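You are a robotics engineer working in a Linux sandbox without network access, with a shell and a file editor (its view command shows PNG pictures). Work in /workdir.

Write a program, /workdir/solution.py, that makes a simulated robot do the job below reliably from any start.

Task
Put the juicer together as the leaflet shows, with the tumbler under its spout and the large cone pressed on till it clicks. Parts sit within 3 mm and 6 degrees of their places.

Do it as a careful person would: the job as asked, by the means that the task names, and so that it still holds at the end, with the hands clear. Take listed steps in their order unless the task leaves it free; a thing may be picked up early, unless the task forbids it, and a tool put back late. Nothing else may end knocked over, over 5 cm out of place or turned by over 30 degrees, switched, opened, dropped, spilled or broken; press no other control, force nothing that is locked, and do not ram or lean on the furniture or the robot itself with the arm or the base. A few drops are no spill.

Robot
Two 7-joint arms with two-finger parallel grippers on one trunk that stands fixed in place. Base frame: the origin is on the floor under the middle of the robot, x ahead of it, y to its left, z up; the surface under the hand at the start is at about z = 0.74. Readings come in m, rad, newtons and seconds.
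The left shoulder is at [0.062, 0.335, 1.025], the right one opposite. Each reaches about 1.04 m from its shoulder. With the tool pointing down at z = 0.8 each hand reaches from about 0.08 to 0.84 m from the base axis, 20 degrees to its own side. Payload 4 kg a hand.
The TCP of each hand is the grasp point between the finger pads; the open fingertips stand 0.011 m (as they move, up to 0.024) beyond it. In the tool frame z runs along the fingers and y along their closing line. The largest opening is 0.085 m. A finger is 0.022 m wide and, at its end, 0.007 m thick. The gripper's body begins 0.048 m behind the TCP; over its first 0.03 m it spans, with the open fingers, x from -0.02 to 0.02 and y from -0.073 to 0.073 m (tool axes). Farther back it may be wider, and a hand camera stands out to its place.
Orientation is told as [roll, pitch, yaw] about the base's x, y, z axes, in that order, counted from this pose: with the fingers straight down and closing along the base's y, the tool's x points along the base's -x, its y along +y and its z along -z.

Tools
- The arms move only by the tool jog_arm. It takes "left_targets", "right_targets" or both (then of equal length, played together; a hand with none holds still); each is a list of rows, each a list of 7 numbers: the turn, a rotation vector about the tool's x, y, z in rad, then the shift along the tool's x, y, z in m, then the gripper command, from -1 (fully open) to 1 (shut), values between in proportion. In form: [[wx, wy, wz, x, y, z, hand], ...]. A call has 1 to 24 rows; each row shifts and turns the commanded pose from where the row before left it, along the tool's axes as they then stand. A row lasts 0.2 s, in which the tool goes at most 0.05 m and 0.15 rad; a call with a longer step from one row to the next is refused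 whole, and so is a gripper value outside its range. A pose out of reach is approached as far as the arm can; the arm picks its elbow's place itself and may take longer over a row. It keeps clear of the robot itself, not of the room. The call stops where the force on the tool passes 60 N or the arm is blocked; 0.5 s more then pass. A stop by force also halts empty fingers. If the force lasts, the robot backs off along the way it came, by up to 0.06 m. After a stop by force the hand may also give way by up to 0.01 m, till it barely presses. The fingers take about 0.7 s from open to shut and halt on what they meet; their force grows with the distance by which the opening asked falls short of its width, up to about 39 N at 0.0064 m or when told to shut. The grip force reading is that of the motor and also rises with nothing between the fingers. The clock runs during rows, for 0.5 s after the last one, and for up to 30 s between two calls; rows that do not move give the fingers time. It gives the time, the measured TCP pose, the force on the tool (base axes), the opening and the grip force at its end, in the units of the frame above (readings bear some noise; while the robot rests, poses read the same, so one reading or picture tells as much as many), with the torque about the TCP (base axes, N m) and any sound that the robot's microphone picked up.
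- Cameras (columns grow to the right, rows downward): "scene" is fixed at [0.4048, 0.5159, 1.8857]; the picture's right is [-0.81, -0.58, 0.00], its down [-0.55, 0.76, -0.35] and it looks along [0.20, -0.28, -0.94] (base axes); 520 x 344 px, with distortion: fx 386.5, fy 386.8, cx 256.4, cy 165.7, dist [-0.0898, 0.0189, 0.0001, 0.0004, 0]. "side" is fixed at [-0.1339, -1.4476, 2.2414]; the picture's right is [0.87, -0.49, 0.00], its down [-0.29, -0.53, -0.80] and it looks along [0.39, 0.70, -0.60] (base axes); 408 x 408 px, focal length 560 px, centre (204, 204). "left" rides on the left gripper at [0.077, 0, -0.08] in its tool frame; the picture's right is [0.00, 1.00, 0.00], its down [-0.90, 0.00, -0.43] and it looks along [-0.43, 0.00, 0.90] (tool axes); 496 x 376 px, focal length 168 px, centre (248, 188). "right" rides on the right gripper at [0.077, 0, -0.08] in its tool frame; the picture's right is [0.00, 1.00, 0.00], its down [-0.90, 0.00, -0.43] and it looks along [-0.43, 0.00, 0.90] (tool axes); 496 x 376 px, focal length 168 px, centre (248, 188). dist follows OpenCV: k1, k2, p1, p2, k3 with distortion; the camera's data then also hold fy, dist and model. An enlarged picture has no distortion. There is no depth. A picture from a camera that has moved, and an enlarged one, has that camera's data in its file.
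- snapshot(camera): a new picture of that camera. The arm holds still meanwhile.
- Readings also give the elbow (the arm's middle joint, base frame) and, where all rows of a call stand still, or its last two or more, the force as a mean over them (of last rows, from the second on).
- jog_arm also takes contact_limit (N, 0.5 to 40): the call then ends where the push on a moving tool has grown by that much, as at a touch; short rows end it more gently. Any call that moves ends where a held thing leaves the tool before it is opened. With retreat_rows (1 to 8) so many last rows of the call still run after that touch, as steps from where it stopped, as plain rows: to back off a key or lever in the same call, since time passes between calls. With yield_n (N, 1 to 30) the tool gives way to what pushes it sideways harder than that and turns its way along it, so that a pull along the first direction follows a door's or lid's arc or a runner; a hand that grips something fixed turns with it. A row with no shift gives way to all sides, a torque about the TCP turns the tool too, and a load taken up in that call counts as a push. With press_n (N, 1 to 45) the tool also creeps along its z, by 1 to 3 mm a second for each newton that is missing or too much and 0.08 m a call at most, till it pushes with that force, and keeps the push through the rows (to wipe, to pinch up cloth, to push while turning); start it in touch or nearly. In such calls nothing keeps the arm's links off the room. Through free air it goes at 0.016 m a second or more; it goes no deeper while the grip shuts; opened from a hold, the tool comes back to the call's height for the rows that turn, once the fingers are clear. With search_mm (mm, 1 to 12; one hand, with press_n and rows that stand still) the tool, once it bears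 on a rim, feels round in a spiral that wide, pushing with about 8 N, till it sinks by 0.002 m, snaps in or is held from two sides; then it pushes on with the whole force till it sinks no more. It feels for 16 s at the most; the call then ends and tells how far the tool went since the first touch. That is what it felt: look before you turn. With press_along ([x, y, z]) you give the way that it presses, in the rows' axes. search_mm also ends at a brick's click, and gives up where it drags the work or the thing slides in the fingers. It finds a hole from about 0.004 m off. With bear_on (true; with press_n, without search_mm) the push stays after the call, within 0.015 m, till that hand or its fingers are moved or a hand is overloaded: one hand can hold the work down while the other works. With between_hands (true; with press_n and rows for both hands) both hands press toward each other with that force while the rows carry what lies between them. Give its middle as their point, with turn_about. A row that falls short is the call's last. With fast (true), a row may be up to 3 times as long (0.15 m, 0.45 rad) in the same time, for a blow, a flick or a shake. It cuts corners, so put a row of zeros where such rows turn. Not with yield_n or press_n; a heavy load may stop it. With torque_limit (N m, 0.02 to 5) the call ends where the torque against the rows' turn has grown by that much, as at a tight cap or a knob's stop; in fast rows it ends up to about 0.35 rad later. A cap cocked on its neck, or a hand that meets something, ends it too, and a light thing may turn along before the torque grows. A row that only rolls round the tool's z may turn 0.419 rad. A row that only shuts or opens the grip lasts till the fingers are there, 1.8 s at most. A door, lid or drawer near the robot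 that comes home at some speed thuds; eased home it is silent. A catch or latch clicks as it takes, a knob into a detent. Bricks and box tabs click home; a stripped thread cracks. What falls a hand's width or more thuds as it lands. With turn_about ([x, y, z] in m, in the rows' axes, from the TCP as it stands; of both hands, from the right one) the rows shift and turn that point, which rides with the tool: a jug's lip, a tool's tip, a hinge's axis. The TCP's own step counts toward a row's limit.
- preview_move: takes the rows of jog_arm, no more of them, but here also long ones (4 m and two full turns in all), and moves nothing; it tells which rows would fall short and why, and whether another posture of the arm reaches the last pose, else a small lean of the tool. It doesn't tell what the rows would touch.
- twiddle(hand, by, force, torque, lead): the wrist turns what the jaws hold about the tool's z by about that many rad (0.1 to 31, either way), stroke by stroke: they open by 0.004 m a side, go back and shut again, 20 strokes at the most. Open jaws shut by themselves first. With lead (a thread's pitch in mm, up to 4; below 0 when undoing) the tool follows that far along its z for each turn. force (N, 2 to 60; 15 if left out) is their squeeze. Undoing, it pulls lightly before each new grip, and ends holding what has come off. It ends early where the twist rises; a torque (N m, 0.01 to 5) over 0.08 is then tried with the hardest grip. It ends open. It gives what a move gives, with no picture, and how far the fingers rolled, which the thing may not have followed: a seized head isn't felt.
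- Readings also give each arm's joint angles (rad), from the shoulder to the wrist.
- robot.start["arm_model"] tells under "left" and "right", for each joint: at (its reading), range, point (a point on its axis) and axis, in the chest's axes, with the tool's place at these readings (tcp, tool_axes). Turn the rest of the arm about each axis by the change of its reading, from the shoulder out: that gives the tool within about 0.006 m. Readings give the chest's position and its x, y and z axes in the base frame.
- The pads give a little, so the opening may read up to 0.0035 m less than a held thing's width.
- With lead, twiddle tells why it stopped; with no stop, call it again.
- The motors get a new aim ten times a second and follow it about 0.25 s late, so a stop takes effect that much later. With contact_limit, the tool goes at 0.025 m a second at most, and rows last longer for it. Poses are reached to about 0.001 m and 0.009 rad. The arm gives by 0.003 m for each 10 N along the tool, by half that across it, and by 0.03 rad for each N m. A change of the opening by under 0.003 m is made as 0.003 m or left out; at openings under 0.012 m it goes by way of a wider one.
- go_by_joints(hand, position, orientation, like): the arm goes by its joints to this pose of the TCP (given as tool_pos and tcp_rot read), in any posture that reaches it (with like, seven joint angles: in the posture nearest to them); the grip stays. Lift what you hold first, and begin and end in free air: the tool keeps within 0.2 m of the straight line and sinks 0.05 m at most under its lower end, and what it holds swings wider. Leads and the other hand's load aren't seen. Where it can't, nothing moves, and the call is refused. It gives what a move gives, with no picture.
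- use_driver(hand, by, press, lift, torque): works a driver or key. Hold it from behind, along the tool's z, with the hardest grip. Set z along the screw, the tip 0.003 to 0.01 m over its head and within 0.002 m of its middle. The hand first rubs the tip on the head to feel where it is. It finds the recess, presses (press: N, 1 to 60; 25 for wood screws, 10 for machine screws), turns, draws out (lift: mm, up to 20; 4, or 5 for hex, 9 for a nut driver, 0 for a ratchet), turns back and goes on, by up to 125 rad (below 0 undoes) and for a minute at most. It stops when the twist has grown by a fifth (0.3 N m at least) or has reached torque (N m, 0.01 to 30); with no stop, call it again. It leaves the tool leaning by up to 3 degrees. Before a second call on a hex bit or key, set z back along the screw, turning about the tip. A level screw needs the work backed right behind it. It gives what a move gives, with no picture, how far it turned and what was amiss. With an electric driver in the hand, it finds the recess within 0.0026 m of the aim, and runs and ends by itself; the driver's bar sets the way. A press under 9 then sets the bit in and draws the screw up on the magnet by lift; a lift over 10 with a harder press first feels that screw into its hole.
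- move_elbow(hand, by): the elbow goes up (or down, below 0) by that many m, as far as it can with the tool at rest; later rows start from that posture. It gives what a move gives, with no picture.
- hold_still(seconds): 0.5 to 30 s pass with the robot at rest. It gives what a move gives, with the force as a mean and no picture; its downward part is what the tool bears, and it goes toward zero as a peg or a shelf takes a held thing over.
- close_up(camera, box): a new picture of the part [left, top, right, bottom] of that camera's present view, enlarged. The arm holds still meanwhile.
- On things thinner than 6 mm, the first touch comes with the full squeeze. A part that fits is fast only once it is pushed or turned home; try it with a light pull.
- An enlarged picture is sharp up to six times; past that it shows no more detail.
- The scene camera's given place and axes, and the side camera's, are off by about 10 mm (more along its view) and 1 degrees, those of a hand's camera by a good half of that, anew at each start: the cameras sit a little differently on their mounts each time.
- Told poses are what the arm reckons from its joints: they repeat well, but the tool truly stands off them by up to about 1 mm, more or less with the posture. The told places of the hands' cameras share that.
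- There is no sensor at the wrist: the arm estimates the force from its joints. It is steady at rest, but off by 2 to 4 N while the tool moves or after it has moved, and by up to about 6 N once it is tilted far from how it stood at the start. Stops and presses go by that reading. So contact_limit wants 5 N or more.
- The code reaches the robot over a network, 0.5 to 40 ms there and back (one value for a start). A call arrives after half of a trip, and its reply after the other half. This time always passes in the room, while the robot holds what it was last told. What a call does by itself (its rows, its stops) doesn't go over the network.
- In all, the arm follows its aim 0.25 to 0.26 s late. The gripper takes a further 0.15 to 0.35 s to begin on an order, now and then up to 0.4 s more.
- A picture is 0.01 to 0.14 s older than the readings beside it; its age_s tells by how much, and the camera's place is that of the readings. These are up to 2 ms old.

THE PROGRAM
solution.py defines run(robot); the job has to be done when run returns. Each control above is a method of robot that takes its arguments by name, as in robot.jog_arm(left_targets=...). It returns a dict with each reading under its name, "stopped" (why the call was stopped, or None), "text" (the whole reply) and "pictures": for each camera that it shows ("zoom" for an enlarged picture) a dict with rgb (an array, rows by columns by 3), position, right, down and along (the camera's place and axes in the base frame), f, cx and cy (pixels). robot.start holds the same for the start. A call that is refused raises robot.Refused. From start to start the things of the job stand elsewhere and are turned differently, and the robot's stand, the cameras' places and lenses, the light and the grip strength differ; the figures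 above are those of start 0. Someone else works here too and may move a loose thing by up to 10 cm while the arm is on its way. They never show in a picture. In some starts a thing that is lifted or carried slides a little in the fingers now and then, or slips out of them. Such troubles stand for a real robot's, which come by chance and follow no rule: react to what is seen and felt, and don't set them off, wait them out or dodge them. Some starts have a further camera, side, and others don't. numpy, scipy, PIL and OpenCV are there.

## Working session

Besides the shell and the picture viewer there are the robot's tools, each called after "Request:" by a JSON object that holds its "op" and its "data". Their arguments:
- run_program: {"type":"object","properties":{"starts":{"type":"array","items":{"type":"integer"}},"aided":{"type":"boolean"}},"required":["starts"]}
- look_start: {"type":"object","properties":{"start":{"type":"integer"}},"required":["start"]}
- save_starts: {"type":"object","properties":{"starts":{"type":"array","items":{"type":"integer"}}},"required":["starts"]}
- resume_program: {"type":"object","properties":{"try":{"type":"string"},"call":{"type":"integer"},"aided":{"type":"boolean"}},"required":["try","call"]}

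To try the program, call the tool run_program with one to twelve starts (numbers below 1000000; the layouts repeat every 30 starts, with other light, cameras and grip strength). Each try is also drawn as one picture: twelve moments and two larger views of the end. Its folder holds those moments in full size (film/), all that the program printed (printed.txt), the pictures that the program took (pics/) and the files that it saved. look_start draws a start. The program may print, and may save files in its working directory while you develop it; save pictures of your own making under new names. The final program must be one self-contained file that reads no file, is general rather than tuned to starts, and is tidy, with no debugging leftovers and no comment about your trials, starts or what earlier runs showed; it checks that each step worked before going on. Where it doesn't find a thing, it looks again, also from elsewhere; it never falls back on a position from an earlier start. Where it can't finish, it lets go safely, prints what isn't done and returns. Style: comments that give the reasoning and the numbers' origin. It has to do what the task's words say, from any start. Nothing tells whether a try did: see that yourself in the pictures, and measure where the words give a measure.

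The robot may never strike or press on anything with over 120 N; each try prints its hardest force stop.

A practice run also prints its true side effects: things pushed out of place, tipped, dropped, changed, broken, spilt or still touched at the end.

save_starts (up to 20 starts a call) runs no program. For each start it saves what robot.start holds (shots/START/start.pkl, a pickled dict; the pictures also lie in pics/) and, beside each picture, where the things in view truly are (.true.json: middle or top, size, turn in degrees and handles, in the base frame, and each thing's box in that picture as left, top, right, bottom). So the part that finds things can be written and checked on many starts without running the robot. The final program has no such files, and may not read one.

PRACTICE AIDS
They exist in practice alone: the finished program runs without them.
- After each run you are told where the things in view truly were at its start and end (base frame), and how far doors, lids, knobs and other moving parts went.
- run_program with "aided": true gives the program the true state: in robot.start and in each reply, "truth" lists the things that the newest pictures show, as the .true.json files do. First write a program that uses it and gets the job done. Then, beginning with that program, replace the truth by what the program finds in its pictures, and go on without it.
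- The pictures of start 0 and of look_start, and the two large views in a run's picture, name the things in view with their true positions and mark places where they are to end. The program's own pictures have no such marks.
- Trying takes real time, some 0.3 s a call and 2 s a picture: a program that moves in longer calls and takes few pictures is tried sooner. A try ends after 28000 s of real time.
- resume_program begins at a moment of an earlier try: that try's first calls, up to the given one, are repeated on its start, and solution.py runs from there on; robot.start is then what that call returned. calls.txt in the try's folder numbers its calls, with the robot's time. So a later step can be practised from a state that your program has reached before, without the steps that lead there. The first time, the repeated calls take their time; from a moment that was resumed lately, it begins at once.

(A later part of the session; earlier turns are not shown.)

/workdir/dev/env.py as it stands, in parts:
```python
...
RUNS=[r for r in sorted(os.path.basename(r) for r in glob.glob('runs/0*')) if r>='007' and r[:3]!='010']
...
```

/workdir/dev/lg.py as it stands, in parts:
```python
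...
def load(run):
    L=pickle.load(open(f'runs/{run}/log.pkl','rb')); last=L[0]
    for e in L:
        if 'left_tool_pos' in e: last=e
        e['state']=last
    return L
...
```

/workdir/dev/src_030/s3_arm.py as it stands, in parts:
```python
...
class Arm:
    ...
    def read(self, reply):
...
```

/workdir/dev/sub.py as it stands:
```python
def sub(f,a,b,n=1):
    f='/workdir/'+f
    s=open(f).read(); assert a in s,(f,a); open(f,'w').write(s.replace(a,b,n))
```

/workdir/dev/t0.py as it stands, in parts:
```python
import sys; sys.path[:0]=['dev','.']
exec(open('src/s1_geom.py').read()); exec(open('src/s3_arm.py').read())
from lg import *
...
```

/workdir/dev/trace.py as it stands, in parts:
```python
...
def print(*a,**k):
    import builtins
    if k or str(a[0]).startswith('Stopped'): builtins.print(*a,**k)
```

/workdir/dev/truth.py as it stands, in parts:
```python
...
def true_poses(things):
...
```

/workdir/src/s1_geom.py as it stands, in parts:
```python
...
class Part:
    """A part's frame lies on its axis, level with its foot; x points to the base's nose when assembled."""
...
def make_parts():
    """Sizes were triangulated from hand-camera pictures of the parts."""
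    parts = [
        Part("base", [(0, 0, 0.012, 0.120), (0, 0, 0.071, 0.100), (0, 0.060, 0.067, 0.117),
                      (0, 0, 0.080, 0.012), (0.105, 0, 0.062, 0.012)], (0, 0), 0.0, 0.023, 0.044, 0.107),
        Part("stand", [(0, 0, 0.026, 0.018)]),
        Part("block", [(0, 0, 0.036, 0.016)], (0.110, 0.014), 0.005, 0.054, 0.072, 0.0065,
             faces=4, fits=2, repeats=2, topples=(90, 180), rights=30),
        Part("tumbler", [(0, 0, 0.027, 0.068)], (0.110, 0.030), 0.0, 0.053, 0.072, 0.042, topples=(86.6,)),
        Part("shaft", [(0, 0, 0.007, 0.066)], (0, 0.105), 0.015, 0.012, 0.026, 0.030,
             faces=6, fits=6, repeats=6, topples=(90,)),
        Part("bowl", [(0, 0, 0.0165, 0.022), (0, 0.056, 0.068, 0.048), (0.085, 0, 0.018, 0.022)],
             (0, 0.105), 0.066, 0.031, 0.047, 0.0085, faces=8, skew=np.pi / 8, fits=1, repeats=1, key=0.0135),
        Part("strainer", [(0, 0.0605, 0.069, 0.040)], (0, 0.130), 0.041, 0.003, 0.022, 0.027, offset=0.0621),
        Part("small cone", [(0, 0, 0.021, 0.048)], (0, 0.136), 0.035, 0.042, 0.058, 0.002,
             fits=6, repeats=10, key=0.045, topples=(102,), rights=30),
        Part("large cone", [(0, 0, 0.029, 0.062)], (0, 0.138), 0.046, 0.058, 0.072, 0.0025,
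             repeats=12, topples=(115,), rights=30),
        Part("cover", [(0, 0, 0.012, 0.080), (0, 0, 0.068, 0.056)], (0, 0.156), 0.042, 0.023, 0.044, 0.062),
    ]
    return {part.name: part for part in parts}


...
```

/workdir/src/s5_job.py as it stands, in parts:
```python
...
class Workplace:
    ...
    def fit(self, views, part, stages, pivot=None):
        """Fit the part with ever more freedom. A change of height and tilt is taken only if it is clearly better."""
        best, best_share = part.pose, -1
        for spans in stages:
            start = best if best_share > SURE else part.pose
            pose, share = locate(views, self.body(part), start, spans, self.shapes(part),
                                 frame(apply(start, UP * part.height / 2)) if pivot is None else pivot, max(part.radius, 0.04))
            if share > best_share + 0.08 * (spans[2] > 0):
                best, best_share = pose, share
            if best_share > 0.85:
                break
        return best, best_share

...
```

```bash
cd /workdir && grep -H "fit [a-z_]*[0-9] base" runs/0{24,25,26,27,28,29,30}_*/trace.txt | sed 's/  */ /g' | python -c "
import sys,re
n=0
for l in sys.stdin:
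    m=re.search(r'base ([\d.-]+) .*yaw (-?[\d.]+)',l)
    if not m: continue
    n+=1
    if abs(float(m[2]))>1.3 and float(m[1])>.45: print(l.strip()[5:])
print(n)"
```

```text
024_start62/trace.txt: 487 982.5 fit confirm1 base 0.53 tilt 0.0/0 err [-1.7 -0.8 -0.0] yaw -1.4 moved [-1.7 -0.9 0.0]
024_start62/trace.txt: 516 1030.7 fit confirm1 base 0.51 tilt 0.0/0 err [-1.3 -1.0 0.0] yaw -1.4 moved [-0.5 -0.9 0.0]
024_start62/trace.txt: 520 1039.5 fit confirm3 base 0.49 tilt 0.0/0 err [-0.7 -0.2 0.0] yaw -1.8 moved [ 0.1 -0.3 0.0]
024_start62/trace.txt: 549 1111.0 fit confirm3 base 0.48 tilt 0.0/0 err [-0.4 -0.1 -0.0] yaw -1.6 moved [0.2 0.2 0.0]
024_start62/trace.txt: 630 1229.0 fit sight_juicer1 base 0.49 tilt 0.0/0 err [ 0.2 -1.1 0.0] yaw -2.6 moved [ 0.6 -1.6 0.0]
024_start62/trace.txt: 638 1248.3 fit confirm1 base 0.48 tilt 0.0/0 err [-0.9 -0.4 0.0] yaw -1.8 moved [-1.0 1.2 0.0]
024_start62/trace.txt: 640 1253.2 fit confirm2 base 0.47 tilt 0.0/0 err [ 0.5 -1.2 0.0] yaw -2.1 moved [0.3 0.2 0.0]
024_start62/trace.txt: 642 1259.1 fit confirm3 base 0.48 tilt 0.0/0 err [ 0.3 -1.2 0.0] yaw -2.1 moved [0.1 0.2 0.0]
024_start62/trace.txt: 669 1293.8 fit sight_juicer1 base 0.58 tilt 0.0/0 err [ 0.0 -0.4 0.0] yaw -2.9 moved [-0.3 0.3 0.0]
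024_start62/trace.txt: 697 1338.3 fit confirm1 base 0.51 tilt 0.0/0 err [-1.2 -0.4 0.0] yaw -1.6 moved [-1.2 0.8 0.0]
024_start62/trace.txt: 699 1342.5 fit confirm2 base 0.52 tilt 0.0/0 err [-0.5 -0.2 0.0] yaw -1.8 moved [-0.5 0.8 0.0]
024_start62/trace.txt: 703 1353.9 fit confirm3 base 0.52 tilt 0.0/0 err [-0.4 -0.2 0.0] yaw -1.7 moved [-0.4 0.9 0.0]
024_start62/trace.txt: 856 1545.0 fit confirm1 base 0.53 tilt 0.0/0 err [ 0.9 -0.4 -0.0] yaw -1.7 moved [ 1.3 -0.2 0.0]
024_start62/trace.txt: 903 1627.8 fit confirm2 base 0.57 tilt 0.0/0 err [-0.2 -0.3 0.0] yaw -1.7 moved [-0.5 -0.1 0.0]
024_start64/trace.txt: 224 406.7 fit confirm1 base 0.65 tilt 0.0/0 err [ 0.5 -0.5 0.0] yaw -2.2 moved [ 0.1 -1.2 0.0]
024_start64/trace.txt: 237 423.8 fit sight_juicer1 base 0.66 tilt 0.0/0 err [ 0.3 0.6 -0.0] yaw -1.7 moved [-0.2 1.4 0.0]
024_start72/trace.txt: 508 1087.7 fit sight_juicer1 base 0.71 tilt 0.0/0 err [-0.4 -0.2 0.0] yaw -2.5 moved [0.1 0.2 0.0]
024_start72/trace.txt: 563 1201.3 fit confirm1 base 0.69 tilt 0.0/0 err [-0.5 -1.1 0.0] yaw -1.6 moved [-0.0 -0.1 0.0]
024_start90/trace.txt: 336 639.3 fit confirm1 base 0.62 tilt 0.0/0 err [2.6 0.6 0.0] yaw -1.8 moved [0.7 0.2 0.0]
024_start90/trace.txt: 366 692.2 fit confirm2 base 0.65 tilt 0.0/0 err [2.5 0.3 0.0] yaw -1.5 moved [ 0.1 -0.2 0.0]
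024_start91/trace.txt: 524 963.6 fit confirm1 base 0.53 tilt 0.0/0 err [0.5 4.8 0.0] yaw -6.0 moved [-0.0 0.1 0.0]
025_start103/trace.txt: 128 223.8 fit sight_juicer1 base 0.76 tilt 0.0/0 err [1.1 0.4 0.0] yaw -1.8 moved [ 0.0 -0.2 0.0]
025_start104/trace.txt: 229 362.9 fit sight_juicer1 base 0.76 tilt 0.0/0 err [ 0.0 -0.7 -0.0] yaw -1.7 moved [-0.2 -0.5 0.0]
025_start94/trace.txt: 153 293.9 fit sight_juicer1 base 0.72 tilt 0.0/0 err [-0.4 2.0 0.0] yaw -1.7 moved [-0.5 1.4 0.0]
025_start98/trace.txt: 121 210.0 fit sight_juicer1 base 0.82 tilt 0.0/0 err [-1.7 1.7 -0.0] yaw -1.8 moved [ 0.8 -0.2 0.0]
026_start125/trace.txt: 301 488.1 fit sight_juicer1 base 0.67 tilt 0.0/0 err [ 2.5 -0.6 -0.0] yaw 1.4 moved [-0.4 2.0 0.0]
026_start125/trace.txt: 449 719.0 fit sight_juicer1 base 0.66 tilt 0.0/0 err [ 2.7 -0.0 -0.0] yaw 1.4 moved [0.7 1.1 0.0]
026_start125/trace.txt: 466 793.9 fit confirm1 base 0.61 tilt 0.0/0 err [ 2.6 0.7 -0.0] yaw 1.7 moved [-0.2 1.0 0.0]
026_start125/trace.txt: 485 868.4 fit confirm1 base 0.61 tilt 0.0/0 err [ 1.1 2.1 -0.0] yaw 1.4 moved [-1.5 1.8 0.0]
026_start125/trace.txt: 487 872.6 fit confirm2 base 0.62 tilt 0.0/0 err [-0.4 1.7 -0.0] yaw 1.8 moved [-3.1 1.7 0.0]
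026_start125/trace.txt: 504 946.9 fit confirm1 base 0.57 tilt 0.0/0 err [1.9 1.0 0.0] yaw 1.4 moved [ 2.4 -1.1 0.0]
026_start125/trace.txt: 508 957.0 fit confirm3 base 0.60 tilt 0.0/0 err [2.0 0.4 0.0] yaw 1.8 moved [ 2.5 -1.3 0.0]
026_start125/trace.txt: 526 1027.3 fit confirm1 base 0.64 tilt 0.0/0 err [2.6 0.7 0.0] yaw 1.6 moved [0.6 0.1 0.0]
026_start125/trace.txt: 564 1173.9 fit confirm1 base 0.61 tilt 0.0/0 err [2.2 1.5 0.0] yaw 1.8 moved [1.0 2.1 0.0]
026_start125/trace.txt: 566 1178.0 fit confirm2 base 0.65 tilt 0.0/0 err [1.5 2.2 0.0] yaw 1.5 moved [0.4 2.7 0.0]
026_start125/trace.txt: 585 1250.0 fit confirm1 base 0.62 tilt 0.0/0 err [ 2.2 1.0 -0.0] yaw 1.8 moved [ 0.6 -1.0 0.0]
026_start125/trace.txt: 589 1260.1 fit confirm3 base 0.58 tilt 0.0/0 err [ 1.9 1.0 -0.0] yaw 1.7 moved [ 0.3 -1.1 0.0]
026_start125/trace.txt: 626 1402.1 fit confirm1 base 0.64 tilt 0.0/0 err [ 2.0 1.4 -0.0] yaw 1.4 moved [0.1 0.3 0.0]
027_start131/trace.txt: 246 366.7 fit sight_juicer1 base 0.75 tilt 0.0/0 err [1.1 0.5 0.0] yaw 1.5 moved [-0.2 0.1 0.0]
027_start135/trace.txt: 248 407.8 fit sight_juicer1 base 0.76 tilt 0.0/0 err [-0.1 -3.2 -0.0] yaw 3.6 moved [-0.5 -0.2 0.0]
027_start136/trace.txt: 270 400.3 fit sight_juicer1 base 0.75 tilt 0.0/0 err [ 0.4 0.2 -0.0] yaw 2.1 moved [-0.7 0.7 0.0]
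028_start128/trace.txt: 166 251.2 fit sight_juicer1 base 0.76 tilt 0.0/0 err [0.2 2.9 0.0] yaw -3.2 moved [-0.0 0.3 0.0]
028_start139/trace.txt: 142 239.6 fit sight_juicer1 base 0.82 tilt 0.0/0 err [ 0.4 -3.2 0.0] yaw 5.4 moved [-0.2 0.1 0.0]
028_start150/trace.txt: 379 681.9 fit sight_juicer1 base 0.74 tilt 0.0/0 err [-1.7 -0.2 0.0] yaw -1.4 moved [-1.6 0.8 0.0]
028_start150/trace.txt: 582 1099.0 fit confirm1 base 0.61 tilt 0.0/0 err [-3.2 0.5 -0.0] yaw -1.8 moved [-2.1 0.1 0.0]
028_start150/trace.txt: 586 1108.3 fit confirm2 base 0.58 tilt 0.0/0 err [-3.2 0.6 -0.0] yaw -1.8 moved [-2.1 0.2 0.0]
028_start150/trace.txt: 589 1115.4 fit confirm3 base 0.65 tilt 0.0/0 err [-2.1 -0.3 -0.0] yaw -1.7 moved [-1.0 -0.7 0.0]
028_start150/trace.txt: 591 1120.1 fit sight_juicer1 base 0.69 tilt 0.0/0 err [-2.2 -0.4 0.0] yaw -1.7 moved [-0.0 -0.0 0.0]
028_start150/trace.txt: 652 1303.5 fit confirm1 base 0.55 tilt 0.0/0 err [-3.5 0.1 0.0] yaw -1.7 moved [-1.4 0.4 0.0]
028_start150/trace.txt: 710 1484.9 fit confirm1 base 0.56 tilt 0.0/0 err [-2.7 0.7 0.0] yaw -2.6 moved [-1.2 0.4 0.0]
028_start150/trace.txt: 714 1493.8 fit confirm2 base 0.58 tilt 0.0/0 err [-3.0 0.3 0.0] yaw -2.0 moved [-1.1 0.3 0.0]
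028_start150/trace.txt: 717 1500.8 fit confirm3 base 0.62 tilt 0.0/0 err [-2.1 -0.2 0.0] yaw -1.7 moved [-0.1 -0.0 0.0]
028_start151/trace.txt: 132 221.0 fit sight_juicer1 base 0.83 tilt 0.0/0 err [ 0.2 -1.3 0.0] yaw 1.5 moved [ 0.4 -0.1 0.0]
029_start160/trace.txt: 135 229.1 fit sight_juicer1 base 0.83 tilt 0.0/0 err [-0.1 1.6 0.0] yaw -1.8 moved [0.1 0.4 0.0]
029_start163/trace.txt: 297 516.5 fit sight_juicer1 base 0.68 tilt 0.0/0 err [-1.5 -1.7 0.0] yaw 4.2 moved [0.3 0.1 0.0]
029_start164/trace.txt: 132 226.0 fit sight_juicer1 base 0.79 tilt 0.0/0 err [ 0.1 3.1 -0.0] yaw -5.0 moved [0.4 0.1 0.0]
030_start167/trace.txt: 74 157.0 fit sight_juicer1 base 0.64 tilt 0.0/0 err [1.8 1.5 0.0] yaw -4.8 moved [ 0.4 -0.9 0.0]
030_start181/trace.txt: 408 619.5 fit confirm1 base 0.65 tilt 0.0/0 err [-0.6 0.8 0.0] yaw 2.1 moved [0.5 0.6 0.0]
030_start186/trace.txt: 140 247.8 fit sight_juicer1 base 0.76 tilt 0.0/0 err [-0.1 -0.9 -0.0] yaw 2.2 moved [0.9 0.2 0.0]
1716
```

```bash
cd /workdir && cat > /tmp/e.py <<'EOF'
exec(open('dev/sub.py').read())
sub('src/s5_job.py','''A change of height and tilt is taken only if it is clearly better."""''','''A further change of height, tilt or turn has to be clearly better."""''')
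sub('src/s5_job.py','0.08 * (spans[2] > 0)','0.08 * any(spans[2:])')
EOF
python /tmp/e.py; cat src/s2_shapes.py; awk '$1>=195 && $1<=260' runs/030_start181/trace.txt | sed 's/  */ /g' | cut -c1-150 | grep -E "take|TROUBLE|attend|check_hold"
```

```text
# ---------------------------------------------------------------- what the parts look like

MARK = 2


class Shape:
    """A profile turned about the z axis, with upright walls and flat marks. All are given in mm.

    The profile runs from the bottom's middle round the outside to the top's middle. Each of its points is
    (radius, height, crease); a crease shows as an edge from anywhere, other edges only in outline.
    A wall is a line of (x, y, bottom, top) with its material to the left.
    """

    def __init__(self, profile=(), walls=(), marks=(), sides=48, turn=0.0):
        profile = np.reshape(profile, (-1, 3)).astype(float)
        self.profile = profile[:, :2] / 1000
        edges = []      # (from, to, normals of the two faces that meet there, crease)
        corners = [apply(spin(turn), ring(r / np.cos(np.pi / sides), z, sides)) for r, z, _ in profile]
        normals = [apply(spin(turn + np.pi / sides), ring(dz, -dr, sides)) / np.hypot(dr, dz)
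                   for dr, dz, _ in np.diff(profile, axis=0)]
        for i, normal in enumerate(normals):
            edges += [(corners[i][k - 1], corners[i][k], normals[i - 1][k - 1], normal[k - 1], profile[i, 2])
                      for k in range(sides if i else 0)]
            edges += [(corners[i][k], corners[i + 1][k], normal[k - 1], normal[k], sides < 8 and abs(normal[k, 2]) < 0.9)
                      for k in range(sides)]
        for ends in (np.array(pair, float) for line in walls for pair in zip(line, line[1:])):
            along = ends[1, :3] - ends[0, :3]
            outward = np.cross(along, UP) / np.linalg.norm(along)
            edges += [(*ends[:, :3], -UP, outward, 0), (*ends[:, [0, 1, 3]], UP, outward, 0)]
        edges += [(*np.array(pair, float), UP, UP, MARK) for line in marks for pair in zip(line, line[1:])]
        spacing, samples = profile[:, 0].max(initial=12) / 15, []
        for a, b, *faces in edges:
            count = int(np.linalg.norm(b - a) / spacing) + 1
            samples += [((a + (b - a) * (i + 0.5) / count) / 1000, (b - a) / count / 1000, *faces) for i in range(count)]
        self.points, self.steps, self.left, self.right, self.kind = map(np.array, zip(*samples))

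    def edges(self, eye, marks):
        """Points that show as edges from the eye, the step to the next one, and points just off the surface."""
        line = eye - self.points
        left, right = (self.left * line).sum(1) > 0, (self.right * line).sum(1) > 0
        shown = (left != right) | (left & (self.kind == 1)) | ((self.kind == MARK) & marks)
        return self.points[shown], self.steps[shown], self.points[shown] + 0.0004 * (self.left + self.right)[shown]

    def lowest(self, pose):
        """Height of the shape's lowest point in that pose."""
        return pose[2, 3] + (self.profile @ [-np.sin(tilt_of(pose)), pose[2, 2]]).min(initial=0)

    def hides(self, points, eye):
        """Whether the line from each point to the eye meets one of the profile's cones."""
        (r, z), (dr, dz) = self.profile[:-1].T, np.diff(self.profile, axis=0).T
        start, line = points[:, None], (eye - points)[:, None]
        u, v = r * dz + dr * (start[..., 2] - z), dr * line[..., 2]
        a = dz ** 2 * (line[..., :2] ** 2).sum(-1) - v ** 2 + 1e-30
        b = dz ** 2 * (start[..., :2] * line[..., :2]).sum(-1) - u * v
        c = dz ** 2 * (start[..., :2] ** 2).sum(-1) - u ** 2
        t = (np.array([-1, 1])[:, None, None] * np.sqrt(np.maximum(b * b - a * c, 0)) - b) / a
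        hit = start + np.clip(t, 0, 1)[..., None] * line
        out, up = np.hypot(hit[..., 0], hit[..., 1]) - r, hit[..., 2] - z
        share = np.clip((out * dr + up * dz) / (dr ** 2 + dz ** 2), 0, 1)
        return ((np.hypot(out - share * dr, up - share * dz) < 1e-5) & (t > 0)).any(axis=(0, 2))


def mirrored(*lines):
    return [[(x, side * y, *z) for x, y, *z in line[::side]] for line in lines for side in (1, -1)]


def ribbed(ridge, count, underside=()):
    """A reamer on a plain skirt, from the line of (radius, height) that each of its ridges follows."""
    profile = [(0, 0, 0), *underside, (ridge[0][0], 0, 0), *((r, z, 0) for r, z in ridge), (0, ridge[-1][1], 0)]
    return Shape(profile, marks=np.stack([ring(r, z, count) for r, z in ridge], 1))


GROOVES = [[(x + dx, y, 16) for dx, y in ((-1.2, -22), (1.2, -22), (1.2, 22), (-1.2, 22), (-1.2, -22))]
           for x in np.linspace(-20, 20, 7)]
SPOUT = dict(walls=mirrored([(100, 0, 0, 3), (100, 9, 0, 3)], [(97, 10, 0, 13), (61, 10, 0, 13)]),
             marks=mirrored([(61, 7, 13), (96, 7, 13)]))
KNOB = [(10.6, 58.2, 1), (11.3, 73.4, 0), (11.9, 79, 0), (10.5, 80, 0), (0, 80, 0)]

# The numbers were fitted to calibrated hand-camera pictures of each part from many sides.
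SHAPES = {
    "base": Shape([(0, 14.5, 0), (72.1, 14.5, 1), (70.2, 60, 0), (66.8, 105.1, 1), (66.7, 116.9, 0), (61.9, 116.9, 0),
                   (60.5, 114, 0), (60.5, 105.1, 1), (11.7, 105.1, 1), (11.7, 120, 0), (0, 120, 0)],
                  mirrored([(149.8, 0, 4.5, 12.7), (149.8, 41, 4.5, 12.7)],
                           [(145, 46.2, 4.5, 12.7), (30, 77.5, 4.5, 12.7), (-30, 77.5, 4.5, 12.7)]),
                  mirrored([(61, 11.3, 105.1), (65, 11.3, 105.1)],
                           [(7.2, 0, 120), (3.6, 6.2, 120), (-3.6, 6.2, 120), (-7.2, 0, 120)])),
    "stand": Shape([(0, 0, 0), (25.9, 0, 0), (25.9, 18, 1), (7.7, 18, 1), (7.7, 4, 0), (0, 4, 0)]),
    "block": Shape([(0, 0, 0), (25.6, 0, 0), (26.9, 1.5, 0), (26.9, 14.5, 0), (25.6, 16, 0), (0, 16, 0)],
                   sides=4, turn=np.pi / 4, marks=GROOVES),
    "tumbler": Shape([(0, 0, 0), (23, 0, 0), (27, 67.5, 0), (25.3, 69, 1), (23.8, 67.9, 1), (19.8, 4, 1), (0, 4, 0)]),
    "shaft": Shape([(0, 0, 0), (4.7, 0, 1), (6, 1.3, 1), (6, 64.7, 1), (4.7, 66, 1), (0, 66, 0)], sides=6),
    "bowl": Shape([(13, 0, 0), (59, 0, 0), (60.3, 14, 0), (68, 48, 1), (64.7, 48, 1), (56.7, 4.4, 1), (16.6, 4, 0), (16.5, 22, 1),
                   (13, 22, 1), (13, 0, 0)], **SPOUT),
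    "strainer": Shape([(8.8, 0, 0), (56, 0, 0), (61, 22, 0), (68.5, 22, 0), (69, 26, 1), (64, 26, 0), (63.9, 40, 1),
                       (60.7, 40, 1), (53.4, 4, 1), (8.8, 4, 1), (8.8, 0, 0)]),
    "small cone": ribbed([(21, 12), (17.9, 26.4), (10.7, 40.8), (3.6, 48)], 10),
    "large cone": ribbed([(29, 12), (25.7, 28.5), (16.9, 45.3), (3.4, 62)], 12, underside=[(22, 0, 1)]),
    "cover": Shape([(0, 0, 0), (67.5, 0, 0), (68, 39.4, 0), (62, 54.1, 0), *KNOB]),
    "knob": Shape([(0, 58.2, 0), *KNOB]),
    "spout": Shape(**SPOUT),
}

# A ring (radius, height) on each part, and its colour there against the grey table: the logarithms of
# brightness, red over green and green over blue, each as (middle, spread) over many lights and cameras.
COLOURS = {
    "base": (0.063, 0.116, [(-0.8, 0.5), (0.05, 0.2), (0.0, 0.2)]),
    "stand": (0.018, 0.018, [(0.3, 0.3), (0.08, 0.15), (0.25, 0.13)]),
    "block": (0.012, 0.012, [(-0.5, 0.4), (0.0, 0.12), (-0.04, 0.12)]),
    "tumbler": (0.014, 0.040, [(-0.6, 1.2), (0.5, 0.32), (1.5, 0.95)]),
    "shaft": (0.002, 0.033, [(0.0, 2.0), (0.0, 0.4), (0.0, 0.4)]),
    "bowl": (0.040, 0.010, [(0.2, 0.3), (0.0, 0.15), (0.05, 0.15)]),
    "strainer": (0.022, 0.003, [(0.0, 0.6), (0.07, 0.2), (0.05, 0.2)]),
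    "small cone": (0.007, 0.020, [(-0.25, 0.7), (0.12, 0.18), (1.4, 0.55)]),
    "large cone": (0.010, 0.025, [(-0.5, 0.6), (0.68, 0.25), (1.15, 0.55)]),
    "cover": (0.005, 0.072, [(-1.05, 0.5), (0.05, 0.2), (0.0, 0.2)]),
}

# The open fingers' pads, the ribs on their sides and the front of the palm, in the tool frame.
FINGERS = Shape(marks=mirrored(
    [(-10.92, 42.62, -24.28), (-11.11, 42.62, 5.12)], [(-6.13, 42.62, 11.15), (5.67, 42.62, 11.23)],
    [(10.92, 44.21, -24.14), (10.72, 44.21, 6.26)], [(10.92, 49.3, -24.14), (10.77, 49.3, -0.74)],
    [(9.34, 43.6, 9.89), (9.34, 48.5, 9.89)], [(10.93, 45, -26.18), (10.93, 48.5, -26.18)],
    [(9.67, 9, -48), (9.67, 14.5, -48)], [(9.68, 1.5, -49.74), (9.67, 7, -48.26)],
    [(9.68, 15.53, -48.75), (9.69, 15.53, -50.95)]))
 204 320.5 attend ======== strainer
 209 333.2 take right lean 30/30
 219 344.1 take gap 4.1
 221 345.0 fit check_hold1 strainer 0.75 tilt 0.9/1 err [ 0.1 -0.1 0.4] moved [ 1.3 -0.1 1.0]
 222 347.5 TROUBLE in seat it slipped out of the fingers
 238 379.2 take right lean 25/25
 249 390.3 take gap 3.5
 251 391.2 fit check_hold1 strainer 0.70 tilt 0.0/0 err [0.3 0.3 0.3] moved [ 0.2 -0.1 0.0]
 252 393.5 TROUBLE in seat it slipped out of the fingers
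```

```bash
cd /workdir && cat > /tmp/e.py <<'EOF'
exec(open('dev/sub.py').read())
sub('src/s1_geom.py','''        Part("bowl",''','''        # The bowl's hub is eight-sided. Gripped on its corners, the bowl would turn in the fingers unseen.
        Part("bowl",''')
EOF
python /tmp/e.py; ./build.sh dev; cat > /tmp/q.py <<'EOF'
exec(open('dev/env.py').read())
for run in RUNS:
    f=f'runs/{run}/trace.txt'
    if not os.path.exists(f) or 'plan_room' not in open(f).read(): continue
    L=load(run); B=[true_poses(e['truth']).get('base') for e in L if e.get('truth')]; B=[b for b in B if b is not None]
    print(run,(B[-1]-B[0])[:2,3]*1e3,open(f).read().count('plan_room'))
EOF
python /tmp/q.py; ls runs/030_start187
```

```text
1828 solution.py
021_start37 [-29.0  -0.4] 1
021_start39 [-59.0  87.0] 1
021_start46 [30.0 -1.0] 3
021_start49 [0.0 0.0] 5
022_start67 [-38.0   2.0] 1
024_start72 [ 31.0 -23.4] 1
025_start97 [-36.0   4.0] 1
027_start127 [-39.0   1.0] 1
029_start157 [-38.0   0.6] 1
030_start187 [-38.0   0.6] 1
calls.txt
film
film.png
log.pkl
pics
printed.txt
solution.py
trace.txt
```

Request:
{"op": "run_program", "data": {"starts": [189,190,191,192,193,194,195,196,197,198,199,211], "aided": true}}

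```text
start 189: the program ran to its end; ended at 515 s after 338 calls; force stops 0; side effects: none; picture: runs/031_start189/film.png
truly, at the start (base frame, m): juicer base middle [0.609, 0.11, 0.8], turned -92.0 degrees; drip block middle [0.47, 0.245, 0.748], turned -57.0 degrees; amber tumbler middle [0.784, 0.133, 0.774], turned 26.0 degrees; drive shaft middle [0.63, -0.077, 0.777], turned -85.0 degrees; juice bowl middle [0.694, 0.297, 0.764], turned -114.0 degrees; pulp strainer middle [0.773, -0.132, 0.76], turned -82.0 degrees; small cone middle [0.442, 0.388, 0.764], turned 31.0 degrees; dust cover middle [0.631, 0.538, 0.78], turned -178.0 degrees; large cone middle [0.459, -0.145, 0.771], turned -73.0 degrees; shaft stand middle [0.63, -0.077, 0.749], turned -85.0 degrees
truly, at the end (base frame, m): juicer base middle [0.609, 0.11, 0.8], turned -92.0 degrees; drip block middle [0.536, 0.113, 0.762], turned -92.0 degrees; amber tumbler middle [0.535, 0.112, 0.804], turned 54.0 degrees; drive shaft middle [0.645, 0.108, 0.878], turned -92.0 degrees; juice bowl middle [0.629, 0.109, 0.869], turned -92.0 degrees; pulp strainer middle [0.645, 0.108, 0.89], turned -53.0 degrees; small cone middle [0.645, 0.109, 0.9], turned 88.0 degrees; dust cover middle [0.646, 0.108, 0.936], turned 138.0 degrees; large cone middle [0.645, 0.109, 0.907], turned -46.0 degrees

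start 190: the program ran to its end; ended at 637 s after 417 calls; force stops 0; side effects: none; picture: runs/031_start190/film.png
truly, at the start (base frame, m): juicer base middle [0.64, 0.121, 0.8], turned -94.0 degrees; drip block middle [0.395, 0.303, 0.748], turned -81.0 degrees; amber tumbler middle [0.719, -0.303, 0.774], turned -108.0 degrees; drive shaft middle [0.409, 0.006, 0.777], turned -132.0 degrees; juice bowl middle [0.688, 0.324, 0.764], turned -111.0 degrees; pulp strainer middle [0.723, -0.124, 0.76], turned 29.0 degrees; small cone middle [0.427, 0.393, 0.764], turned 131.0 degrees; dust cover middle [0.687, 0.56, 0.78], turned -93.0 degrees; large cone middle [0.407, -0.18, 0.771], turned 158.0 degrees; shaft stand middle [0.409, 0.006, 0.749], turned -132.0 degrees
truly, at the end (base frame, m): juicer base middle [0.64, 0.121, 0.8], turned -94.0 degrees; drip block middle [0.566, 0.126, 0.762], turned -94.0 degrees; amber tumbler middle [0.566, 0.125, 0.804], turned -67.0 degrees; drive shaft middle [0.676, 0.119, 0.878], turned -97.0 degrees; juice bowl middle [0.659, 0.12, 0.869], turned -93.0 degrees; pulp strainer middle [0.675, 0.119, 0.89], turned 40.0 degrees; small cone middle [0.676, 0.119, 0.9], turned -156.0 degrees; dust cover middle [0.676, 0.119, 0.936], turned -126.0 degrees; large cone middle [0.676, 0.119, 0.907], turned -166.0 degrees

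start 191: the program ran to its end; ended at 772 s after 432 calls; force stops 0; side effects: none; picture: runs/031_start191/film.png
truly, at the start (base frame, m): juicer base middle [0.648, 0.09, 0.8], turned -89.0 degrees; drip block middle [0.466, 0.177, 0.748], turned 118.0 degrees; amber tumbler middle [0.365, 0.07, 0.774], turned -140.0 degrees; drive shaft middle [0.521, -0.15, 0.777], turned -110.0 degrees; juice bowl middle [0.7, 0.278, 0.764], turned -111.0 degrees; pulp strainer middle [0.7, -0.108, 0.76], turned -98.0 degrees; small cone middle [0.428, 0.371, 0.764], turned -82.0 degrees; dust cover middle [0.623, 0.561, 0.78], turned -73.0 degrees; large cone middle [0.486, -0.242, 0.771], turned -174.0 degrees; shaft stand middle [0.521, -0.15, 0.749], turned -110.0 degrees
truly, at the end (base frame, m): juicer base middle [0.648, 0.09, 0.8], turned -89.0 degrees; drip block middle [0.574, 0.089, 0.762], turned -89.0 degrees; amber tumbler middle [0.575, 0.089, 0.804], turned -124.0 degrees; drive shaft middle [0.684, 0.091, 0.878], turned -88.0 degrees; juice bowl middle [0.668, 0.09, 0.869], turned -88.0 degrees; pulp strainer middle [0.684, 0.091, 0.89], turned -77.0 degrees; small cone middle [0.684, 0.091, 0.9], turned 151.0 degrees; dust cover middle [0.684, 0.091, 0.936], turned -116.0 degrees; large cone middle [0.684, 0.091, 0.907], turned -134.0 degrees

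start 192: the program ran to its end; ended at 734 s after 430 calls; force stops 0; side effects: none; picture: runs/031_start192/film.png
truly, at the start (base frame, m): juicer base middle [0.469, 0.124, 0.8], turned -109.0 degrees; drip block middle [0.623, 0.391, 0.748], turned 121.0 degrees; amber tumbler middle [0.57, -0.111, 0.774], turned -89.0 degrees; drive shaft middle [0.563, -0.305, 0.777], turned -84.0 degrees; juice bowl middle [0.726, 0.172, 0.764], turned -118.0 degrees; pulp strainer middle [0.721, -0.292, 0.76], turned 145.0 degrees; small cone middle [0.533, 0.365, 0.764], turned -89.0 degrees; dust cover middle [0.766, 0.398, 0.78], turned -81.0 degrees; large cone middle [0.407, -0.349, 0.771], turned -154.0 degrees; shaft stand middle [0.563, -0.305, 0.749], turned -84.0 degrees
truly, at the end (base frame, m): juicer base middle [0.43, 0.066, 0.8], turned -115.0 degrees; drip block middle [0.362, 0.097, 0.762], turned 65.0 degrees; amber tumbler middle [0.363, 0.097, 0.804], turned -54.0 degrees; drive shaft middle [0.463, 0.051, 0.878], turned -55.0 degrees; juice bowl middle [0.449, 0.058, 0.869], turned -115.0 degrees; pulp strainer middle [0.463, 0.051, 0.89], turned 178.0 degrees; small cone middle [0.463, 0.051, 0.9], turned -115.0 degrees; dust cover middle [0.462, 0.051, 0.936], turned -121.0 degrees; large cone middle [0.463, 0.051, 0.907], turned -99.0 degrees; shaft stand middle [0.563, -0.305, 0.749], turned -84.0 degrees

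start 193: the program ran to its end; ended at 610 s after 387 calls; force stops 0; side effects: none; picture: runs/031_start193/film.png
truly, at the start (base frame, m): juicer base middle [0.623, -0.068, 0.8], turned -94.0 degrees; drip block middle [0.463, 0.247, 0.748], turned -83.0 degrees; amber tumbler middle [0.449, 0.02, 0.774], turned -10.0 degrees; drive shaft middle [0.527, -0.245, 0.777], turned -109.0 degrees; juice bowl middle [0.689, 0.124, 0.764], turned -113.0 degrees; pulp strainer middle [0.696, -0.294, 0.76], turned 50.0 degrees; small cone middle [0.552, 0.177, 0.764], turned -6.0 degrees; dust cover middle [0.73, 0.343, 0.78], turned -70.0 degrees; large cone middle [0.497, -0.405, 0.771], turned 33.0 degrees; shaft stand middle [0.527, -0.245, 0.749], turned -109.0 degrees
truly, at the end (base frame, m): juicer base middle [0.623, -0.068, 0.8], turned -94.0 degrees; drip block middle [0.55, -0.062, 0.762], turned -95.0 degrees; amber tumbler middle [0.55, -0.063, 0.804], turned -14.0 degrees; drive shaft middle [0.659, -0.071, 0.878], turned -95.0 degrees; juice bowl middle [0.643, -0.069, 0.869], turned -95.0 degrees; pulp strainer middle [0.659, -0.069, 0.89], turned 75.0 degrees; small cone middle [0.66, -0.07, 0.9], turned -35.0 degrees; dust cover middle [0.659, -0.07, 0.936], turned -90.0 degrees; large cone middle [0.66, -0.07, 0.907], turned 9.0 degrees; shaft stand middle [0.527, -0.244, 0.749], turned -109.0 degrees

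start 194: the program ran to its end; ended at 595 s after 379 calls; force stops 0; side effects: none; picture: runs/031_start194/film.png
truly, at the start (base frame, m): juicer base middle [0.672, 0.149, 0.8], turned -86.0 degrees; drip block middle [0.497, 0.304, 0.748], turned 48.0 degrees; amber tumbler middle [0.725, -0.22, 0.774], turned 167.0 degrees; drive shaft middle [0.473, -0.028, 0.777], turned -84.0 degrees; juice bowl middle [0.696, 0.358, 0.764], turned -112.0 degrees; pulp strainer middle [0.807, -0.062, 0.76], turned 180.0 degrees; small cone middle [0.533, 0.45, 0.764], turned 32.0 degrees; dust cover middle [0.664, 0.573, 0.78], turned 117.0 degrees; large cone middle [0.64, -0.014, 0.771], turned 146.0 degrees; shaft stand middle [0.473, -0.028, 0.749], turned -84.0 degrees
truly, at the end (base frame, m): juicer base middle [0.642, 0.104, 0.8], turned -97.0 degrees; drip block middle [0.569, 0.114, 0.762], turned -98.0 degrees; amber tumbler middle [0.568, 0.114, 0.804], turned -156.0 degrees; drive shaft middle [0.678, 0.1, 0.878], turned -37.0 degrees; juice bowl middle [0.663, 0.102, 0.869], turned -98.0 degrees; pulp strainer middle [0.678, 0.1, 0.89], turned -157.0 degrees; small cone middle [0.678, 0.1, 0.9], turned 23.0 degrees; dust cover middle [0.677, 0.1, 0.936], turned 77.0 degrees; large cone middle [0.678, 0.1, 0.907], turned 129.0 degrees

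start 195: the program ran to its end; ended at 580 s after 379 calls; force stops 0; side effects: none; picture: runs/031_start195/film.png
truly, at the start (base frame, m): juicer base middle [0.642, 0.135, 0.8], turned -92.0 degrees; drip block middle [0.449, 0.097, 0.748], turned 153.0 degrees; amber tumbler middle [0.722, -0.265, 0.774], turned -81.0 degrees; drive shaft middle [0.607, -0.14, 0.777], turned -84.0 degrees; juice bowl middle [0.708, 0.33, 0.764], turned -119.0 degrees; pulp strainer middle [0.783, -0.076, 0.76], turned 5.0 degrees; small cone middle [0.551, 0.279, 0.764], turned -123.0 degrees; dust cover middle [0.733, 0.553, 0.78], turned 71.0 degrees; large cone middle [0.485, -0.03, 0.771], turned 119.0 degrees; shaft stand middle [0.607, -0.14, 0.749], turned -84.0 degrees
truly, at the end (base frame, m): juicer base middle [0.642, 0.135, 0.8], turned -92.0 degrees; drip block middle [0.568, 0.137, 0.762], turned -92.0 degrees; amber tumbler middle [0.568, 0.136, 0.804], turned -38.0 degrees; drive shaft middle [0.679, 0.134, 0.878], turned -92.0 degrees; juice bowl middle [0.662, 0.135, 0.869], turned -91.0 degrees; pulp strainer middle [0.679, 0.134, 0.89], turned 19.0 degrees; small cone middle [0.679, 0.134, 0.9], turned -152.0 degrees; dust cover middle [0.678, 0.134, 0.936], turned 40.0 degrees; large cone middle [0.679, 0.134, 0.907], turned 134.0 degrees

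start 196: the program ran to its end; ended at 534 s after 368 calls; force stops 0; side effects: none; picture: runs/031_start196/film.png
truly, at the start (base frame, m): juicer base middle [0.616, 0.01, 0.8], turned -88.0 degrees; drip block middle [0.413, 0.311, 0.748], turned -166.0 degrees; amber tumbler middle [0.478, 0.164, 0.774], turned 94.0 degrees; drive shaft middle [0.396, -0.174, 0.777], turned -113.0 degrees; juice bowl middle [0.682, 0.189, 0.764], turned -113.0 degrees; pulp strainer middle [0.737, -0.183, 0.76], turned 103.0 degrees; small cone middle [0.459, -0.024, 0.764], turned 179.0 degrees; dust cover middle [0.686, 0.424, 0.78], turned -158.0 degrees; large cone middle [0.583, -0.171, 0.771], turned 159.0 degrees; shaft stand middle [0.396, -0.174, 0.749], turned -113.0 degrees
truly, at the end (base frame, m): juicer base middle [0.616, 0.01, 0.8], turned -88.0 degrees; drip block middle [0.542, 0.008, 0.762], turned 92.0 degrees; amber tumbler middle [0.542, 0.007, 0.804], turned 80.0 degrees; drive shaft middle [0.652, 0.011, 0.878], turned -88.0 degrees; juice bowl middle [0.637, 0.01, 0.869], turned -88.0 degrees; pulp strainer middle [0.652, 0.011, 0.89], turned 120.0 degrees; small cone middle [0.653, 0.011, 0.9], turned 152.0 degrees; dust cover middle [0.652, 0.011, 0.936], turned 159.0 degrees; large cone middle [0.653, 0.011, 0.907], turned 167.0 degrees

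start 197: the program ran to its end; ended at 587 s after 366 calls; force stops 0; side effects: none; picture: runs/031_start197/film.png
truly, at the start (base frame, m): juicer base middle [0.654, -0.105, 0.8], turned -122.0 degrees; drip block middle [0.587, 0.108, 0.748], turned -33.0 degrees; amber tumbler middle [0.456, -0.033, 0.774], turned -121.0 degrees; drive shaft middle [0.51, -0.262, 0.777], turned -122.0 degrees; juice bowl middle [0.766, 0.131, 0.764], turned -121.0 degrees; pulp strainer middle [0.677, -0.42, 0.76], turned -41.0 degrees; small cone middle [0.71, 0.332, 0.764], turned -77.0 degrees; dust cover middle [0.587, 0.355, 0.78], turned 177.0 degrees; large cone middle [0.477, -0.389, 0.771], turned -120.0 degrees; shaft stand middle [0.51, -0.262, 0.749], turned -122.0 degrees
truly, at the end (base frame, m): juicer base middle [0.654, -0.105, 0.8], turned -122.0 degrees; drip block middle [0.591, -0.066, 0.762], turned -121.0 degrees; amber tumbler middle [0.591, -0.067, 0.804], turned -138.0 degrees; drive shaft middle [0.685, -0.124, 0.878], turned -122.0 degrees; juice bowl middle [0.672, -0.116, 0.869], turned -123.0 degrees; pulp strainer middle [0.685, -0.124, 0.89], turned -12.0 degrees; small cone middle [0.685, -0.124, 0.9], turned 178.0 degrees; dust cover middle [0.685, -0.124, 0.936], turned 54.0 degrees; large cone middle [0.685, -0.124, 0.907], turned -166.0 degrees; shaft stand middle [0.51, -0.262, 0.749], turned -122.0 degrees

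start 198: the program ran to its end; ended at 619 s after 387 calls; force stops 0; side effects: none; picture: runs/031_start198/film.png
truly, at the start (base frame, m): juicer base middle [0.682, 0.067, 0.8], turned -89.0 degrees; drip block middle [0.479, 0.2, 0.748], turned -142.0 degrees; amber tumbler middle [0.717, -0.094, 0.774], turned -116.0 degrees; drive shaft middle [0.598, -0.155, 0.777], turned -120.0 degrees; juice bowl middle [0.691, 0.294, 0.764], turned -111.0 degrees; pulp strainer middle [0.691, -0.383, 0.76], turned -85.0 degrees; small cone middle [0.501, 0.069, 0.764], turned 151.0 degrees; dust cover middle [0.681, 0.508, 0.78], turned -167.0 degrees; large cone middle [0.64, -0.246, 0.771], turned 76.0 degrees; shaft stand middle [0.598, -0.155, 0.749], turned -120.0 degrees
truly, at the end (base frame, m): juicer base middle [0.649, 0.132, 0.8], turned -86.0 degrees; drip block middle [0.575, 0.127, 0.762], turned 94.0 degrees; amber tumbler middle [0.575, 0.126, 0.804], turned -97.0 degrees; drive shaft middle [0.685, 0.134, 0.878], turned -86.0 degrees; juice bowl middle [0.669, 0.133, 0.869], turned -85.0 degrees; pulp strainer middle [0.684, 0.135, 0.89], turned -80.0 degrees; small cone middle [0.685, 0.135, 0.9], turned 94.0 degrees; dust cover middle [0.685, 0.134, 0.936], turned 167.0 degrees; large cone middle [0.685, 0.135, 0.907], turned 169.0 degrees

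start 199: the program ran to its end; ended at 596 s after 393 calls; force stops 0; side effects: none; picture: runs/031_start199/film.png
truly, at the start (base frame, m): juicer base middle [0.707, 0.053, 0.8], turned -90.0 degrees; drip block middle [0.486, 0.171, 0.748], turned 32.0 degrees; amber tumbler middle [0.467, 0.069, 0.774], turned -31.0 degrees; drive shaft middle [0.515, -0.135, 0.777], turned -47.0 degrees; juice bowl middle [0.739, 0.24, 0.764], turned -112.0 degrees; pulp strainer middle [0.765, -0.193, 0.76], turned -66.0 degrees; small cone middle [0.595, 0.251, 0.764], turned -86.0 degrees; dust cover middle [0.468, 0.406, 0.78], turned -69.0 degrees; large cone middle [0.563, -0.291, 0.771], turned 71.0 degrees; shaft stand middle [0.515, -0.135, 0.749], turned -47.0 degrees
truly, at the end (base frame, m): juicer base middle [0.707, 0.053, 0.8], turned -90.0 degrees; drip block middle [0.634, 0.053, 0.762], turned -90.0 degrees; amber tumbler middle [0.634, 0.053, 0.804], turned -31.0 degrees; drive shaft middle [0.743, 0.053, 0.878], turned -30.0 degrees; juice bowl middle [0.727, 0.053, 0.869], turned -90.0 degrees; pulp strainer middle [0.742, 0.053, 0.89], turned -36.0 degrees; small cone middle [0.743, 0.053, 0.9], turned -150.0 degrees; dust cover middle [0.742, 0.053, 0.936], turned -173.0 degrees; large cone middle [0.743, 0.053, 0.907], turned 105.0 degrees

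start 211: the program ran to its end; ended at 567 s after 384 calls; force stops 0; side effects: none; picture: runs/031_start211/film.png
truly, at the start (base frame, m): juicer base middle [0.677, -0.091, 0.8], turned -91.0 degrees; drip block middle [0.446, 0.046, 0.748], turned -11.0 degrees; amber tumbler middle [0.447, -0.048, 0.774], turned -117.0 degrees; drive shaft middle [0.497, -0.259, 0.777], turned -96.0 degrees; juice bowl middle [0.738, 0.116, 0.764], turned 73.0 degrees; pulp strainer middle [0.881, -0.283, 0.76], turned -82.0 degrees; small cone middle [0.475, 0.165, 0.764], turned 135.0 degrees; dust cover middle [0.611, 0.326, 0.78], turned 20.0 degrees; large cone middle [0.63, -0.37, 0.771], turned -132.0 degrees; shaft stand middle [0.497, -0.259, 0.749], turned -96.0 degrees
truly, at the end (base frame, m): juicer base middle [0.677, -0.091, 0.8], turned -91.0 degrees; drip block middle [0.603, -0.089, 0.762], turned 89.0 degrees; amber tumbler middle [0.603, -0.09, 0.804], turned -132.0 degrees; drive shaft middle [0.713, -0.091, 0.878], turned -31.0 degrees; juice bowl middle [0.696, -0.091, 0.869], turned -91.0 degrees; pulp strainer middle [0.711, -0.09, 0.89], turned -68.0 degrees; small cone middle [0.713, -0.091, 0.9], turned 149.0 degrees; dust cover middle [0.711, -0.091, 0.936], turned -96.0 degrees; large cone middle [0.713, -0.091, 0.907], turned -151.0 degrees; shaft stand middle [0.498, -0.259, 0.749], turned -96.0 degrees
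```

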